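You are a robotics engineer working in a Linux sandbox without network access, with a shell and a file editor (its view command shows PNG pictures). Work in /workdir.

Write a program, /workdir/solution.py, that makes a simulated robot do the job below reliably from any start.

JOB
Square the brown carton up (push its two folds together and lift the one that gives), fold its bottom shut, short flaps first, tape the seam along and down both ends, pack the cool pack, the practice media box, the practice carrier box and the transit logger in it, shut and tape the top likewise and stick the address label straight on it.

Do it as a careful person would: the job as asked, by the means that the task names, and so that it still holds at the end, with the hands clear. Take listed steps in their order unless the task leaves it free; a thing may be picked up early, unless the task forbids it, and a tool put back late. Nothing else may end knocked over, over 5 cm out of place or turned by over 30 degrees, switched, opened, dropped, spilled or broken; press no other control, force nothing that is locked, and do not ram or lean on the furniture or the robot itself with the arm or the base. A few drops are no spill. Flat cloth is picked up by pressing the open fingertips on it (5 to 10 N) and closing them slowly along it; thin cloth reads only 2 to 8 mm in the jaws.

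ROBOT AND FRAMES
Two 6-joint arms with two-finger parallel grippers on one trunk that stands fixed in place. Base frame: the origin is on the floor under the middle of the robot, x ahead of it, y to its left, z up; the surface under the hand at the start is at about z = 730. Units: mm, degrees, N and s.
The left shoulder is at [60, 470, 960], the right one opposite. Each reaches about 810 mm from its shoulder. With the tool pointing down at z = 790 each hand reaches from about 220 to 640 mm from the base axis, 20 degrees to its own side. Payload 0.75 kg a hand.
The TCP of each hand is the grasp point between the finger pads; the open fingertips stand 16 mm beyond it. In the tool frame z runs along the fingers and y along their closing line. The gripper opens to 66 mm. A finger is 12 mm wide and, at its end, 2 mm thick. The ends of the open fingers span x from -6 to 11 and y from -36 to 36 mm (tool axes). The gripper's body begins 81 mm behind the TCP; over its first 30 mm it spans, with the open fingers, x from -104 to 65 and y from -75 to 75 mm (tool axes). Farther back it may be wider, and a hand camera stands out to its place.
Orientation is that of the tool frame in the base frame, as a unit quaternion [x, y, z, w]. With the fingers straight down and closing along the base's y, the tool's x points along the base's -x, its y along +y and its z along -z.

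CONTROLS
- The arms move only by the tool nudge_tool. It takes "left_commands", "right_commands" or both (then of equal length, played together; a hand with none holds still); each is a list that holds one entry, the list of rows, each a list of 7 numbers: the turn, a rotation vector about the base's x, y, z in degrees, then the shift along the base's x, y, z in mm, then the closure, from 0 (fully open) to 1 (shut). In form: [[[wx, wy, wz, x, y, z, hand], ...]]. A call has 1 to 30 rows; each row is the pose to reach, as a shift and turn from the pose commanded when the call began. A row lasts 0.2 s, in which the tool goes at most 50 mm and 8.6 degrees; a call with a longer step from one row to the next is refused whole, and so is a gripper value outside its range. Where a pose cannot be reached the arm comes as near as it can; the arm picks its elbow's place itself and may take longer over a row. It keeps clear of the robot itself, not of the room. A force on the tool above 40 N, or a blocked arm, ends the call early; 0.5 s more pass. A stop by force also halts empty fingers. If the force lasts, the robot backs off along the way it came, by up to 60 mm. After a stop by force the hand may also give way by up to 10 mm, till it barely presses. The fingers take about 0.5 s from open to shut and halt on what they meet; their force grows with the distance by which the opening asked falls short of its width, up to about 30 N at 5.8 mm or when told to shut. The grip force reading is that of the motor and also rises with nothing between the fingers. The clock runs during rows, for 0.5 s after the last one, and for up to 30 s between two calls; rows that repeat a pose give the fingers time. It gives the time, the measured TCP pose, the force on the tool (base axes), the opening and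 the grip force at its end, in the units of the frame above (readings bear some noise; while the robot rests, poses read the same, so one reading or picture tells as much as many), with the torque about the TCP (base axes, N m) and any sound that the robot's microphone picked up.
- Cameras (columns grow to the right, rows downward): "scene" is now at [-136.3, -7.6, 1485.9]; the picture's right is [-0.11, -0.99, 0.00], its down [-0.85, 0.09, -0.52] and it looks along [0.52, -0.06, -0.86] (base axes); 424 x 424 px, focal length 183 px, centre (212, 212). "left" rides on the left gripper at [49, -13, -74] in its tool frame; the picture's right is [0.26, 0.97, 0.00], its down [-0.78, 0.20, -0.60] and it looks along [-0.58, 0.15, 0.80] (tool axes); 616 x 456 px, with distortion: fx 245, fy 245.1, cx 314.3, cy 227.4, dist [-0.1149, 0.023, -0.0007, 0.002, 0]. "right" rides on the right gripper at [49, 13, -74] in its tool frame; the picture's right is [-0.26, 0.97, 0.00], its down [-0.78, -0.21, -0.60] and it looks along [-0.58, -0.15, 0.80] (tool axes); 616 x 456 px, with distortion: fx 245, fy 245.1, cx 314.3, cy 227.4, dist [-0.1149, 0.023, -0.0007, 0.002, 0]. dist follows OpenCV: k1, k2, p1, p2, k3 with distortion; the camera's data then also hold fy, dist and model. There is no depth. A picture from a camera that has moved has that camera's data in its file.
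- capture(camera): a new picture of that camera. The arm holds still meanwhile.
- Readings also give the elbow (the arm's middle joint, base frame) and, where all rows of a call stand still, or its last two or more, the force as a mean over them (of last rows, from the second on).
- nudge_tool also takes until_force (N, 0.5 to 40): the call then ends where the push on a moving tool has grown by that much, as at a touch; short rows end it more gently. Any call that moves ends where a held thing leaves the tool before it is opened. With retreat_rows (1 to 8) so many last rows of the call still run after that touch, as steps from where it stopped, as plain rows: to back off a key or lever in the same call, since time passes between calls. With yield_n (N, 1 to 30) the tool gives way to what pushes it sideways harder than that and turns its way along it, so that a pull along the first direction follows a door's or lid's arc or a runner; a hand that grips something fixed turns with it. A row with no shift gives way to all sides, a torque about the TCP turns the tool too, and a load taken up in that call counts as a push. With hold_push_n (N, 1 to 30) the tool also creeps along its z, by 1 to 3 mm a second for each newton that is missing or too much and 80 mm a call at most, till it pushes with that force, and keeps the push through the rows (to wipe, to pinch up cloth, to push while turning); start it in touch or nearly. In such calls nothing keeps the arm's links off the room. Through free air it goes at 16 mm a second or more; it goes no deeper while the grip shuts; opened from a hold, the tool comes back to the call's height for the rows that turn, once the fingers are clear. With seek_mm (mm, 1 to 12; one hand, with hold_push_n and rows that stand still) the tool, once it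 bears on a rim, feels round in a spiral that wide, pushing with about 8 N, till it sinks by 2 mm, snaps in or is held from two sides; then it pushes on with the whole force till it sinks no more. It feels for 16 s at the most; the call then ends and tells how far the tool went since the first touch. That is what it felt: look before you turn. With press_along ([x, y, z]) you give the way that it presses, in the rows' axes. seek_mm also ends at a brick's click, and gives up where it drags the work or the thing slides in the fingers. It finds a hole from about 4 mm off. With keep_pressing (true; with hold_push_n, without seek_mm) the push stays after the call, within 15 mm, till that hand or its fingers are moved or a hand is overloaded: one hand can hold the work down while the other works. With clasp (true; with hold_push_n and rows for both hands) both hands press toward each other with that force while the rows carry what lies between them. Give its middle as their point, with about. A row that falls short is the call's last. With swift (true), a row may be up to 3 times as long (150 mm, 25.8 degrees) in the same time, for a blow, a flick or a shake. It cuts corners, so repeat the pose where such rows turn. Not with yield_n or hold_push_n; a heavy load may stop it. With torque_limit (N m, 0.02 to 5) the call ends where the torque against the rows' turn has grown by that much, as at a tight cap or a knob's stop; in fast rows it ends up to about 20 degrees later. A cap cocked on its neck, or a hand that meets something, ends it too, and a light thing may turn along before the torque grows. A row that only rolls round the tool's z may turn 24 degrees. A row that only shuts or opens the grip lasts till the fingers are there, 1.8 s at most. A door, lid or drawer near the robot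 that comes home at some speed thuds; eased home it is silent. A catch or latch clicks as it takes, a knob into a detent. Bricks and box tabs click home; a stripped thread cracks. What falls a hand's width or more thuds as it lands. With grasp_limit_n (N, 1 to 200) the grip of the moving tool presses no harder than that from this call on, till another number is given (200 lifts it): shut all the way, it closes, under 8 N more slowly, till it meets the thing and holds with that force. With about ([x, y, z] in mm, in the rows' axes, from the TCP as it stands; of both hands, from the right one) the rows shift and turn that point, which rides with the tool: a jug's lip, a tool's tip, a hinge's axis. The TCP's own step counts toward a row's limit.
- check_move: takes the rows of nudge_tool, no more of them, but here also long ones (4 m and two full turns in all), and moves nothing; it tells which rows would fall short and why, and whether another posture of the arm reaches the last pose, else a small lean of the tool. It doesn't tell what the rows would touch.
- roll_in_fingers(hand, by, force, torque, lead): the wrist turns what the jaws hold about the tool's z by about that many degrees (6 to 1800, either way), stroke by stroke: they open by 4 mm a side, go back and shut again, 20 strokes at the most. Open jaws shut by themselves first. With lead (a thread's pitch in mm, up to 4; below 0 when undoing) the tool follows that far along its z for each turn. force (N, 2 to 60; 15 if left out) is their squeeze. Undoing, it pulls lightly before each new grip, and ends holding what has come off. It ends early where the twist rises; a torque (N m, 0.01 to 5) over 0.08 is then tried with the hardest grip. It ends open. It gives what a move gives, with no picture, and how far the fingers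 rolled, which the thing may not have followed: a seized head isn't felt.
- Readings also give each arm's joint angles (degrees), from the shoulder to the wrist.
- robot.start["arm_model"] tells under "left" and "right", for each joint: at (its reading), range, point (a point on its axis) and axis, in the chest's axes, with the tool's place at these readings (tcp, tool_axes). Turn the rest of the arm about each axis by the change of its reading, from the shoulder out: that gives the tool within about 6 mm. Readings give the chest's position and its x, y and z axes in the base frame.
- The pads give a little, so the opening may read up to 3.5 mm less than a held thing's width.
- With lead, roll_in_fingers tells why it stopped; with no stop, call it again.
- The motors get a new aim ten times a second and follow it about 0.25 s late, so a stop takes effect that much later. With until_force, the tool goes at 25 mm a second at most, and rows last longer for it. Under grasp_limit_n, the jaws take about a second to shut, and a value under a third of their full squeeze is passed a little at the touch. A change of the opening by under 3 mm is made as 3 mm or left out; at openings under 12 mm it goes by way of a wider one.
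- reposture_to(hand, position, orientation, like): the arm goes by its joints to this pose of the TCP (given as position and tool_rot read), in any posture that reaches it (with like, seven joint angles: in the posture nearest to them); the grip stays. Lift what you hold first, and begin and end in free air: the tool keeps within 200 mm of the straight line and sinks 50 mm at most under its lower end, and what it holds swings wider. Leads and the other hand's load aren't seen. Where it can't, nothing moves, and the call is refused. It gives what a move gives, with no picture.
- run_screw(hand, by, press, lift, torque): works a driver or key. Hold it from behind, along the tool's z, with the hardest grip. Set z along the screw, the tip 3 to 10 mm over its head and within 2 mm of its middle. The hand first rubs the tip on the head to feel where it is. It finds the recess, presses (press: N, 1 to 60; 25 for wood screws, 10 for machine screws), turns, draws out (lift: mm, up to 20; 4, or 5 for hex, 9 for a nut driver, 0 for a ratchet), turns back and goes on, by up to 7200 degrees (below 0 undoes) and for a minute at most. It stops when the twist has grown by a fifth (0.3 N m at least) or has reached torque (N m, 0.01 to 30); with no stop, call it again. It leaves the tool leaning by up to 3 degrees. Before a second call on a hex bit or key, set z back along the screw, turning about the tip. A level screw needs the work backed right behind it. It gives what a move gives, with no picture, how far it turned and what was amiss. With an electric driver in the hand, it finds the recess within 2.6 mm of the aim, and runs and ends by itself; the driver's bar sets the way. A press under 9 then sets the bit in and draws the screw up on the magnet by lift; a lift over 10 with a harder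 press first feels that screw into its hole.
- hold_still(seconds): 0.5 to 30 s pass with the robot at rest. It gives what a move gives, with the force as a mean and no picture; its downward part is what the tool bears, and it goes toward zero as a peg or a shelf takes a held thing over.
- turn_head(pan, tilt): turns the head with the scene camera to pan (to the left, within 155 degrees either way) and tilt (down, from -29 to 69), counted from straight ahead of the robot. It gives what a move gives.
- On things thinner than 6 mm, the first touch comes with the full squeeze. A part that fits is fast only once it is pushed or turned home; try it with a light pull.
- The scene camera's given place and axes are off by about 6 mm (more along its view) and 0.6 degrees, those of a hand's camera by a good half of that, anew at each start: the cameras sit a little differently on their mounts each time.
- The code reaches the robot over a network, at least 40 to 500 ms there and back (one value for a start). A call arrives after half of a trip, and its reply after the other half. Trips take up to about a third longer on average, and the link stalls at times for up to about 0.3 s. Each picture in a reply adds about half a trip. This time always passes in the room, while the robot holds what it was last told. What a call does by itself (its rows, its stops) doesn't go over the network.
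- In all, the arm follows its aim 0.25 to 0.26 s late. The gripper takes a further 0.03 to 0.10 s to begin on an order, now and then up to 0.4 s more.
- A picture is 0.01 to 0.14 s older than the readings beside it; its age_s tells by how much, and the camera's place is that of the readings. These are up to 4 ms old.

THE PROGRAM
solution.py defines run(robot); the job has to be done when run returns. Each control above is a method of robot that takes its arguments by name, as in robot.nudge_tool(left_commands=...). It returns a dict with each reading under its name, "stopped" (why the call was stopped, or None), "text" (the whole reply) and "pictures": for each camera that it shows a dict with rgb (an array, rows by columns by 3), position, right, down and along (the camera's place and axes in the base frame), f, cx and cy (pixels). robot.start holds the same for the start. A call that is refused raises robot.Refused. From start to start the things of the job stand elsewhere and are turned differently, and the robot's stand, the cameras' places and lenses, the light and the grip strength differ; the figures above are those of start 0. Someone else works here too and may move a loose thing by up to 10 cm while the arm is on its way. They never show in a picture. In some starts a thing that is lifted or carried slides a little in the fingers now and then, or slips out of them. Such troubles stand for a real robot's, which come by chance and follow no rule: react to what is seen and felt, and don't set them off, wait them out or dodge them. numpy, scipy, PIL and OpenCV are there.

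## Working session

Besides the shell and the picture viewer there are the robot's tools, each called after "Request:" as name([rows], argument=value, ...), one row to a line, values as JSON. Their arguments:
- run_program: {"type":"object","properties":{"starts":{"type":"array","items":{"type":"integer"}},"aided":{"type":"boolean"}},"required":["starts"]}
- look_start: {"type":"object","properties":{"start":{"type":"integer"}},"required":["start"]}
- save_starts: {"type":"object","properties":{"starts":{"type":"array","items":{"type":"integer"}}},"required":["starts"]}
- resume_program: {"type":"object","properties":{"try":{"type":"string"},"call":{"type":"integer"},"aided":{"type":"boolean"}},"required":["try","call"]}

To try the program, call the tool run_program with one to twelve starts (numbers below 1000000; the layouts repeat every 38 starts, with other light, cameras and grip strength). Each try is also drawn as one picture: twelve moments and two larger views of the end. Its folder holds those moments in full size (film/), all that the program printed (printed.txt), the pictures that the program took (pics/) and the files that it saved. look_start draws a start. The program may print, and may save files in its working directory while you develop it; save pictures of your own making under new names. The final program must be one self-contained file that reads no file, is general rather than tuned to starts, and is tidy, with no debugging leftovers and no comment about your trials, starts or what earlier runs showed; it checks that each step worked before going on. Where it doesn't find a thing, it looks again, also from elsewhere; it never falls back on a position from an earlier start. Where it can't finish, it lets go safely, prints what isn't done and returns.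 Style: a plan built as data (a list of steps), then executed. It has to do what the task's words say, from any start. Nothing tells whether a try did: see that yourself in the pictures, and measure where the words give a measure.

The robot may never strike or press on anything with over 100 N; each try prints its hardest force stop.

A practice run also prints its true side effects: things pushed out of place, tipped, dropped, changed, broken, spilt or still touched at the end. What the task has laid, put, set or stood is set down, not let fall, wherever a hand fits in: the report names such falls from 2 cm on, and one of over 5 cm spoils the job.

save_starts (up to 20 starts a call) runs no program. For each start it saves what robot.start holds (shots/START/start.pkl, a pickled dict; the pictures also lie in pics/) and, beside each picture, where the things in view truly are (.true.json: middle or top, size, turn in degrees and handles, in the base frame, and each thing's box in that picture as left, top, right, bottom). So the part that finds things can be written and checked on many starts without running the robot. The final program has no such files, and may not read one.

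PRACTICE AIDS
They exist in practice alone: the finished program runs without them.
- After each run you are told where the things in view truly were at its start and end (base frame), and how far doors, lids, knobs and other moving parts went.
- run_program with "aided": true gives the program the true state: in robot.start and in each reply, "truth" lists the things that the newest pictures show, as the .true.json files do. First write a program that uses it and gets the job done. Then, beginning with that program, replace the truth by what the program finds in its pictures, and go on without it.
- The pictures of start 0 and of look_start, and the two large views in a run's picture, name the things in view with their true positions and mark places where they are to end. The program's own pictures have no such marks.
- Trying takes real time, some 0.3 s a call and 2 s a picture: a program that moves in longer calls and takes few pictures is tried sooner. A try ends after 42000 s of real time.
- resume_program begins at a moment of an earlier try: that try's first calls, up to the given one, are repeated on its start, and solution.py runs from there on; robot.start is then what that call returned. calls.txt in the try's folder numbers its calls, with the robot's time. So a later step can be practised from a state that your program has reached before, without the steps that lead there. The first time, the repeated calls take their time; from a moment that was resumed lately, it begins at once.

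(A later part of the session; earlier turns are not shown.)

```bash
cd /workdir && wc -l src/* dev/*.py
```

```text
   270 src/a_base.py
   138 src/c_cal.py
   144 src/d_rig.py
   258 src/e_see.py
   229 src/f_job.py
   291 src/g_carton.py
   125 src/h_tape.py
     9 src/mk.py
    59 src/z_plan.py
   107 dev/addon.py
    30 dev/ba.py
    25 dev/ba2.py
    32 dev/ba3.py
    33 dev/cam.py
    43 dev/col.py
    11 dev/crop.py
    53 dev/dry.py
     9 dev/e1.py
    26 dev/e10.py
    12 dev/e2.py
    24 dev/e3.py
    28 dev/e4.py
    14 dev/e5.py
    27 dev/e6.py
    26 dev/e7.py
    22 dev/e8.py
    31 dev/e9.py
     8 dev/ed.py
    22 dev/fake.py
     9 dev/kin.py
    34 dev/lay.py
   189 dev/lib.py
   101 dev/lib0.py
    13 dev/mont.py
    16 dev/plot.py
     2 dev/r.py
    35 dev/s1.py
    94 dev/s2.py
    62 dev/s3.py
    23 dev/s4.py
    23 dev/servo.py
     2 dev/t.py
    33 dev/t2.py
  2742 total
```

```bash
cd /workdir && cat src/a_base.py src/d_rig.py
```

```text
"""Erect, fill, tape and label a carton with a two-armed robot. Units: mm, degrees, N."""
import itertools
from collections import namedtuple

import cv2
import numpy as np
from scipy.optimize import least_squares
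from scipy.spatial.transform import Rotation


class Trouble(Exception):
    """A step did not turn out as it should."""


# ---------------------------------------------------------------- geometry

X, Y, Z = np.eye(3)
ZERO = np.zeros(3)
TABLE = 730.0
FINGER = 16.0
OPEN, SHUT = 0.0, 1.0


def vec(*values):
    return np.array(values, float)


def norm(v):
    return float(np.linalg.norm(v))


def unit(v):
    return np.asarray(v, float) / np.linalg.norm(v)


def cos_sin(angle):
    return np.cos(np.radians(angle)), np.sin(np.radians(angle))


def bearing(y, x):
    return np.degrees(np.arctan2(y, x))


def rot_x(angle):
    c, s = cos_sin(angle)
    return np.array([[1, 0, 0], [0, c, -s], [0, s, c]])


def rot_y(angle):
    c, s = cos_sin(angle)
    return np.array([[c, 0, s], [0, 1, 0], [-s, 0, c]])


def rot_z(angle):
    c, s = cos_sin(angle)
    return np.array([[c, -s, 0], [s, c, 0], [0, 0, 1]])


def rotation(turn):
    return cv2.Rodrigues(np.radians(np.asarray(turn, float)))[0]


def turn_of(R):
    return np.degrees(Rotation.from_matrix(R).as_rotvec())


def frame(z, x):
    """Axes with the given z and an x as near as can be to the given one."""
    z = unit(z)
    y = unit(np.cross(z, x))
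    return np.column_stack([np.cross(y, z), y, z])


def corners(low, high):
    return np.array(list(itertools.product(*zip(low, high))), float)


def skin(low, high, pitch=18):
    """Points spread over the surface of an axis-aligned block."""
    axes = [np.linspace(a, b, int(abs(b - a) / pitch) + 2) for a, b in zip(low, high)]
    points = np.array(list(itertools.product(*axes)))
    return points[(np.isclose(points, low) | np.isclose(points, high)).any(1)]


class Place(namedtuple("Place", "x y yaw z", defaults=(0.0,))):
    """A level frame, z above the table."""

    @property
    def R(self):
        return rot_z(self.yaw)

    def world(self, points):
        return np.asarray(points, float) @ self.R.T + (self.x, self.y, TABLE + self.z)

    def local(self, points):
        return (points - self.world(ZERO)) @ self.R

    def tip(self, point, R, force=ZERO, grip=OPEN, finger=0):
        """The pose with the fingertips (or one finger's, -1 or 1) at a point, all given in this frame."""
        return self.pose(point, R, vec(0, 34 * finger, FINGER), force, grip)

    def pose(self, point, R, lever=ZERO, force=ZERO, grip=None):
        """The pose that brings the lever's end, which rides with the tool, to a point and pushes there."""
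        return Pose(self.world(point - R @ lever), self.R @ R, grip, self.R @ force, lever)

    def toward(self, other, share):
        return Place(*(a + (b - a) * share for a, b in zip(self, other)))

    def distance(self, other, radius=100.0):
        return np.hypot(self.x - other.x, self.y - other.y) + radius * np.radians(abs(self.yaw - other.yaw))


class Block(namedtuple("Block", "place low high")):
    """An obstacle, given by two corners in a frame on the table."""

    def gap(self, points):
        local = self.place.local(points)
        outside = np.maximum(vec(*self.low) - local, local - self.high)
        return (np.linalg.norm(np.maximum(outside, 0), axis=1) + np.minimum(outside.max(1), 0)).min()


class Pose(namedtuple("Pose", "p R grip force lever", defaults=(None, ZERO, ZERO))):
    """A pose of the TCP, the closure, and the force that the tool is to exert at a point in tool axes."""

    @property
    def tip(self):
        return self.p + self.R[:, 2] * FINGER

    def shifted(self, shift):
        return Pose(self.p + shift, self.R, self.grip, ZERO, self.lever)

    def gripping(self, grip):
        return self._replace(grip=grip)


DOWN = frame(-Z, -X)


def sideways(arm, lean):
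    """A hand that leans toward its own side, with its closing line along x."""
    return rot_x(-arm.side * lean) @ rot_z(90 * arm.side) @ DOWN


def closure(opening):
    return max(0.0, 1 - opening / 66)


# ---------------------------------------------------------------- one arm

UPPER_ARM, FOREARM, HAND, ELBOW_KINK = 305.9, 300.0, 199.7, 11.25
JOINT_RANGE = np.array([[-175, 175], [-104, 70], [ELBOW_KINK + 8, 178], [-175, 175], [-105, 126], [-175, 175]])
JOINT_STIFFNESS = vec(70, 170, 190, 65, 90, 30)  # N m per radian
JOINT_FRICTION = vec(0.15, 0.72, 0.42, 0.33, 0.33, 0.25)  # degrees by which a moving joint trails
JOINT_SAG = vec(0, 0.13, 0.11, 0.5, 0.5, 1.3)  # degrees per N m of the arm's own weight
HAND_BODY = np.vstack([skin((-32, -75, -110), (32, 75, -81)), skin((-104, -22, -130), (-32, 22, -85)),
                       skin((32, -31, -100), (65, 31, -70)), skin((-35, -35, -235), (35, 35, -110), 40)])


def hand_points(grip):
    """Points on the hand's surface, in tool axes."""
    half = 33 * (1 - grip)
    sections = [(FINGER, -6, 11, 2.5), (-2, -12, 15, 8), (-20, -17, 20, 14), (-38, -23, 24, 19), (-58, -28, 28, 26)]
    fingers = [(x, side * (half + y), z) for z, back, front, thick in sections
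               for x in (back, 2, front) for y in (0, thick) for side in (1, -1)]
    return np.vstack([fingers, HAND_BODY])


class Arm:
    """Kinematics, calibration and servo model of one arm. Its joint angles and poses are the true ones."""

    def __init__(self, name):
        self.name = name
        self.side = 1 if name == "left" else -1
        self.shoulder = self.given_shoulder = vec(60, 470 * self.side, 960)
        self.tilt = np.eye(3)
        self.encoder_error = np.zeros(6)
        self.slack = np.zeros(6)
        self.bias = np.zeros(6)
        self.load = (0.0, ZERO)
        self.carried = np.zeros((0, 3))
        self.q = self.now = self.gap = self.wrench = None  # as measured
        self.goal = self.goal_q = None  # as wanted
        self.drive = self.aim = None  # as told to the motors, without and with the allowance for friction

    def chain(self, q):
        """The TCP's position and axes, and each joint's axis and a point on it."""
        s = -self.side
        waist = self.tilt @ rot_z(s * q[0])
        forearm = waist @ rot_y(q[1] + q[2])
        rolled = forearm @ rot_z(s * q[3])
        R = rolled @ rot_y(q[4]) @ rot_z(s * q[5])
        elbow = self.shoulder + (waist @ rot_y(q[1] + ELBOW_KINK))[:, 2] * UPPER_ARM
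        wrist = elbow + forearm[:, 2] * FOREARM
        axes = np.array([s * Z, waist[:, 1], waist[:, 1], s * forearm[:, 2], rolled[:, 1], s * R[:, 2]])
        return wrist + R[:, 2] * HAND, R, axes, np.array([self.shoulder, self.shoulder, elbow, elbow, wrist, wrist])

    def pose(self, q, grip=None):
        return Pose(*self.chain(q)[:2], grip)

    def joints(self, pose, near=None):
        """Joint angles for a pose: the wrist bent its usual way, or whichever way lies nearer to near."""
        s = -self.side
        wrist = (pose.p - pose.R[:, 2] * HAND - self.shoulder) @ self.tilt
        waist = bearing(wrist[1], wrist[0])
        cosine = (wrist @ wrist - UPPER_ARM ** 2 - FOREARM ** 2) / (2 * UPPER_ARM * FOREARM)
        elbow = np.degrees(np.arccos(np.clip(cosine, -1, 1)))
        c, n = cos_sin(elbow)
        lean = bearing(np.hypot(*wrist[:2]), wrist[2]) - bearing(FOREARM * n, UPPER_ARM + FOREARM * c)
        M = (self.tilt @ rot_z(waist) @ rot_y(lean + elbow)).T @ pose.R
        bend = np.degrees(np.arccos(np.clip(M[2, 2], -1, 1)))
        ways = [vec(s * waist, lean - ELBOW_KINK, elbow + ELBOW_KINK, s * bearing(w * M[1, 2], w * M[0, 2]),
                    w * bend, s * bearing(w * M[2, 1], -w * M[2, 0])) for w in (1, -1)]
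        return ways[0] if near is None else min(ways, key=lambda q: abs(q - near).sum())

    def margin(self, q):
        """Degrees to the nearest joint limit."""
        read = q - self.encoder_error
        return min((read - JOINT_RANGE[:, 0]).min(), (JOINT_RANGE[:, 1] - read).min())

    def give(self, q, force=ZERO, lever=ZERO):
        """How far the motors' aims must lie beyond q to bear the arm and its load and to exert the force."""
        p, R, axes, pivots = self.chain(q)
        shoulder, elbow, wrist = pivots[::2]

        def torque(point, push):
            return (np.cross(point - pivots, push) * axes).sum(1) / 1000

        masses = ((1, 0.79, shoulder + 0.74 * (elbow - shoulder)), (3, 0.73, elbow + 0.62 * (wrist - elbow)),
                  (5, 0.91, wrist + R @ vec(-16, 0, 93)))
        weight = sum(torque(point, Z * 9.81 * mass) * (np.arange(6) <= joint) for joint, mass, point in masses)
        effort = torque(p + R @ lever, force) + torque(p + R @ self.load[1], Z * self.load[0])
        return JOINT_SAG * weight + np.degrees(effort / JOINT_STIFFNESS)

    def mounted(self, p, R):
        """A pose as the robot gives it, moved along with the error of the arm's mount."""
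        return Pose(self.shoulder + self.tilt @ (p - self.given_shoulder), self.tilt @ R)

    def read(self, reply):
        pose = self.mounted(reply[self.name + "_position"], Rotation.from_quat(reply[self.name + "_tool_rot"]).as_matrix())
        self.q = self.joints(pose, np.delete(vec(*reply[self.name + "_joint angles"]), 2)) + self.encoder_error
        self.gap = reply[self.name + "_finger_gap"]
        self.now = self.pose(self.q, closure(self.gap))
        self.wrench = vec(*reply[self.name + "_ft_force"], *reply[self.name + "_moment"])

    def find_aim(self):
        """Work out the motors' present aims from the torque that they make."""
        p, _, axes, pivots = self.chain(self.q - self.encoder_error)
        torque = ((np.cross(p - pivots, self.wrench[:3]) / 1000 + self.wrench[3:]) * axes).sum(1)
        unloaded = self.give(self.q, -Z * self.load[0], self.load[1])
        self.aim = self.q - self.encoder_error + unloaded - np.degrees(torque / JOINT_STIFFNESS)

    def start_afresh(self, grip):
        self.goal, self.goal_q = self.now.gripping(grip), self.q
        self.drive = self.q - self.encoder_error + self.give(self.q)

    def command(self, q, pose):
        """The motors' aims and the closure that bring the arm to q and have it do what the pose says."""
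        drive = q - self.encoder_error + self.give(q, pose.force, pose.lever)
        self.slack = np.clip(self.slack + (drive - self.drive) / 0.15, -1, 1)
        self.drive, self.goal, self.goal_q = drive, pose, q
        return np.clip(drive + self.slack * JOINT_FRICTION + self.bias, *JOINT_RANGE.T), pose.grip

    def miss(self):
        """How far the fingertips and the carried thing are from where they should be."""
        points = np.vstack([corners((0, -35, FINGER), (0, 35, FINGER)), self.carried])
        return np.linalg.norm(points @ (self.now.R - self.goal.R).T + self.now.p - self.goal.p, axis=1).max()

    def surface(self, pose):
        """Points on the hand and on what it carries."""
        return np.vstack([hand_points(pose.grip or OPEN), self.carried]) @ pose.R.T + pose.p


# ---------------------------------------------------------------- the robot

ROOM = Place(0, 0, 0)
TABLE_TOP = Block(ROOM, (0, -999, -99), (999, 999, 0))
STAND_PLATE = Block(ROOM, (-999, -595, 30), (180, 595, 103))


class Rig:
    """Moves the arms and takes pictures. A station is a dict that gives a Pose for each arm that is to move."""

    def __init__(self, robot):
        self.robot = robot
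        self.left, self.right = self.arms = Arm("left"), Arm("right")
        self.cameras = {arm: Camera(arm.name, arm) for arm in self.arms}
        self.cameras["scene"] = Camera("scene")
        self.heard = ""
        self.reply = None
        self.read(robot.start)
        for arm in self.arms:
            arm.find_aim()
            arm.start_afresh(OPEN)

    def read(self, reply):
        self.reply = reply
        self.heard += "".join(f" {value}" for key, value in reply.items() if "sound" in key or "heard" in key)
        for arm in self.arms:
            arm.read(reply)

    def look(self, *cameras):
        cameras = [self.cameras[key] for key in cameras]
        return [View(camera, self.robot.capture(camera=camera.name)["pictures"][camera.name]) for camera in cameras]

    def play(self, track, **options):
        """Send a track (for each row, each arm's aim and closure) to the robot."""
        while track:
            origin = {arm: arm.pose(arm.aim) for arm in track[0]}
            last, rows, sent = dict(origin), {arm: [] for arm in origin}, []
            while track and len(sent) < 30:
                poses = {arm: arm.pose(*order) for arm, order in track[0].items()}
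                if any(norm(pose.p - last[arm].p) > 49 or norm(turn_of(pose.R @ last[arm].R.T)) > 8.4
                       for arm, pose in poses.items()):
                    track.insert(0, {arm: ((arm.aim + aim) / 2, grip) for arm, (aim, grip) in track[0].items()})
                    continue
                for arm, pose in poses.items():
                    row = (*turn_of(pose.R @ origin[arm].R.T), *(pose.p - origin[arm].p), pose.grip)
                    rows[arm].append([float(value) for value in row])
                    arm.aim = track[0][arm][0]
                last = poses
                sent.append(track.pop(0))
            self.read(self.robot.nudge_tool(**{arm.name + "_commands": [rows[arm]] for arm in rows}, **options))
            stopped = self.reply["stopped"] or ""
            if stopped or "short by" in self.reply["text"]:
                for arm in self.arms:
                    arm.find_aim()
                if "left the tool" in stopped and not any(len(arm.carried) and arm.name in stopped for arm in self.arms):
                    done = np.argmin([sum(norm(aim - arm.aim) for arm, (aim, _) in row.items()) for row in sent])
                    track = sent[done:] + track
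                    continue
                if stopped or track or max(norm(arm.pose(arm.aim).p - last[arm].p) for arm in rows) > 15:
                    for arm in self.arms:
                        arm.start_afresh(arm.goal.grip)
                    raise Trouble(stopped.split(";")[0].split(" (the")[0] or "a pose was out of reach")

    def move(self, *stations, speed=30.0, turn=6.0, hold=0, **options):
        """Go through the stations on straight lines, at speed mm and turn degrees a row at the most."""
        arms = [arm for arm in self.arms if any(arm in station for station in stations)]
        track = []
        for station in stations:
            legs = {arm: (arm.goal, station.get(arm, arm.goal)) for arm in arms}
            turns = {arm: turn_of(b.R @ a.R.T) for arm, (a, b) in legs.items()}
            rows = max(max(norm(b.p - a.p + 1.2 * (b.force - a.force)) / speed, norm(turns[arm]) / turn)
                       for arm, (a, b) in legs.items())
            for share in np.linspace(0, 1, int(rows + 0.999) + 1 + (rows < 0.001))[1:]:
                track.append({})
                for arm, (a, b) in legs.items():
                    pose = Pose(a.p + (b.p - a.p) * share, rotation(turns[arm] * share) @ a.R,
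                                a.grip if b.grip is None else b.grip, a.force + (b.force - a.force) * share,
                                b.lever if b.force.any() else a.lever)
                    track[-1][arm] = arm.command(arm.joints(pose, arm.goal_q), pose)
        self.play(track + track[-1:] * hold, **options)

    def settle(self, *arms, within=2.0, tries=3):
        """Take up what the soft joints have left of the last move. For hands in free air only."""
        for _ in range(tries):
            row = {}
            for arm in arms:
                if arm.miss() > within:
                    miss = np.clip(arm.goal_q - arm.q, -2, 2)
                    miss *= abs(miss) > 0.07
                    arm.bias = np.clip(arm.bias + miss, -3, 3)
                    arm.slack = np.where(miss * arm.slack < 0, 0.6 * np.sign(miss), arm.slack)
                    row[arm] = arm.command(arm.goal_q, arm.goal)
            if not row:
                return
            self.play([row])

    def route(self, arm, end, obstacles):
        """A way through joint space to end that keeps the hand off the obstacles and off the other hand."""
        other = self.arms[arm is self.left]
        other_hand = other.surface(other.goal)[::5]

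        def clearance(q):
            points = arm.surface(arm.pose(q))
            between = np.linalg.norm(points[::5, None] - other_hand, axis=2).min() - 45
            return min(30, between, STAND_PLATE.gap(points) - 25, *(block.gap(points) for block in [TABLE_TOP, *obstacles]))

        def raised(q, by):
            return q - vec(0, by, 0, 0, 0, 0)

        def worst(way):
            return min(clearance(q) for a, b in zip(way, way[1:]) for q in np.linspace(a, b, int(abs(a - b).max() / 7) + 3))

        start = arm.goal_q
        enough = min(clearance(start), clearance(end)) - 3
        rated = []
        for first, last in ((0, 0), (0, 12), (12, 0), (12, 12), (0, 25), (25, 0), (25, 25), (40, 40)):
            way = [start, raised(start, first), raised(end, last), end]
            rated.append((worst(way), way))
            if rated[-1][0] >= enough:
                break
        return max(rated, key=lambda entry: entry[0])[1]

    def travel(self, station, obstacles, speed=42.0, turn=7.5):
        """Go to a station through joint space, round the obstacles."""
        ways = {}
        for arm, pose in station.items():
            way = self.route(arm, arm.joints(pose), obstacles)
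            way = np.vstack([np.linspace(a, b, 25) for a, b in zip(way, way[1:])])
            poses = [arm.pose(q) for q in way]
            steps = [max(norm(a.p - b.p) / speed, norm(turn_of(a.R @ b.R.T)) / turn, abs(change).max() / 10, 1e-6)
                     for a, b, change in zip(poses, poses[1:], np.diff(way, axis=0))]
            ways[arm] = way, np.cumsum([0, *steps])
            arm.bias = arm.bias * 0.5
        rows = int(max(marks[-1] for _, marks in ways.values())) + 2
        pace = np.cumsum([min(1, 0.35 * min(row + 1, rows + 1 - row)) for row in range(rows + 1)])
        track = [{} for _ in pace]
        for arm, (way, marks) in ways.items():
            grip = arm.goal.grip if station[arm].grip is None else station[arm].grip
            for row, share in zip(track, pace / pace[-1]):
                q = vec(*(np.interp(share * marks[-1], marks, joint) for joint in way.T))
                row[arm] = arm.command(q, arm.pose(q, grip))
        self.play(track)
```

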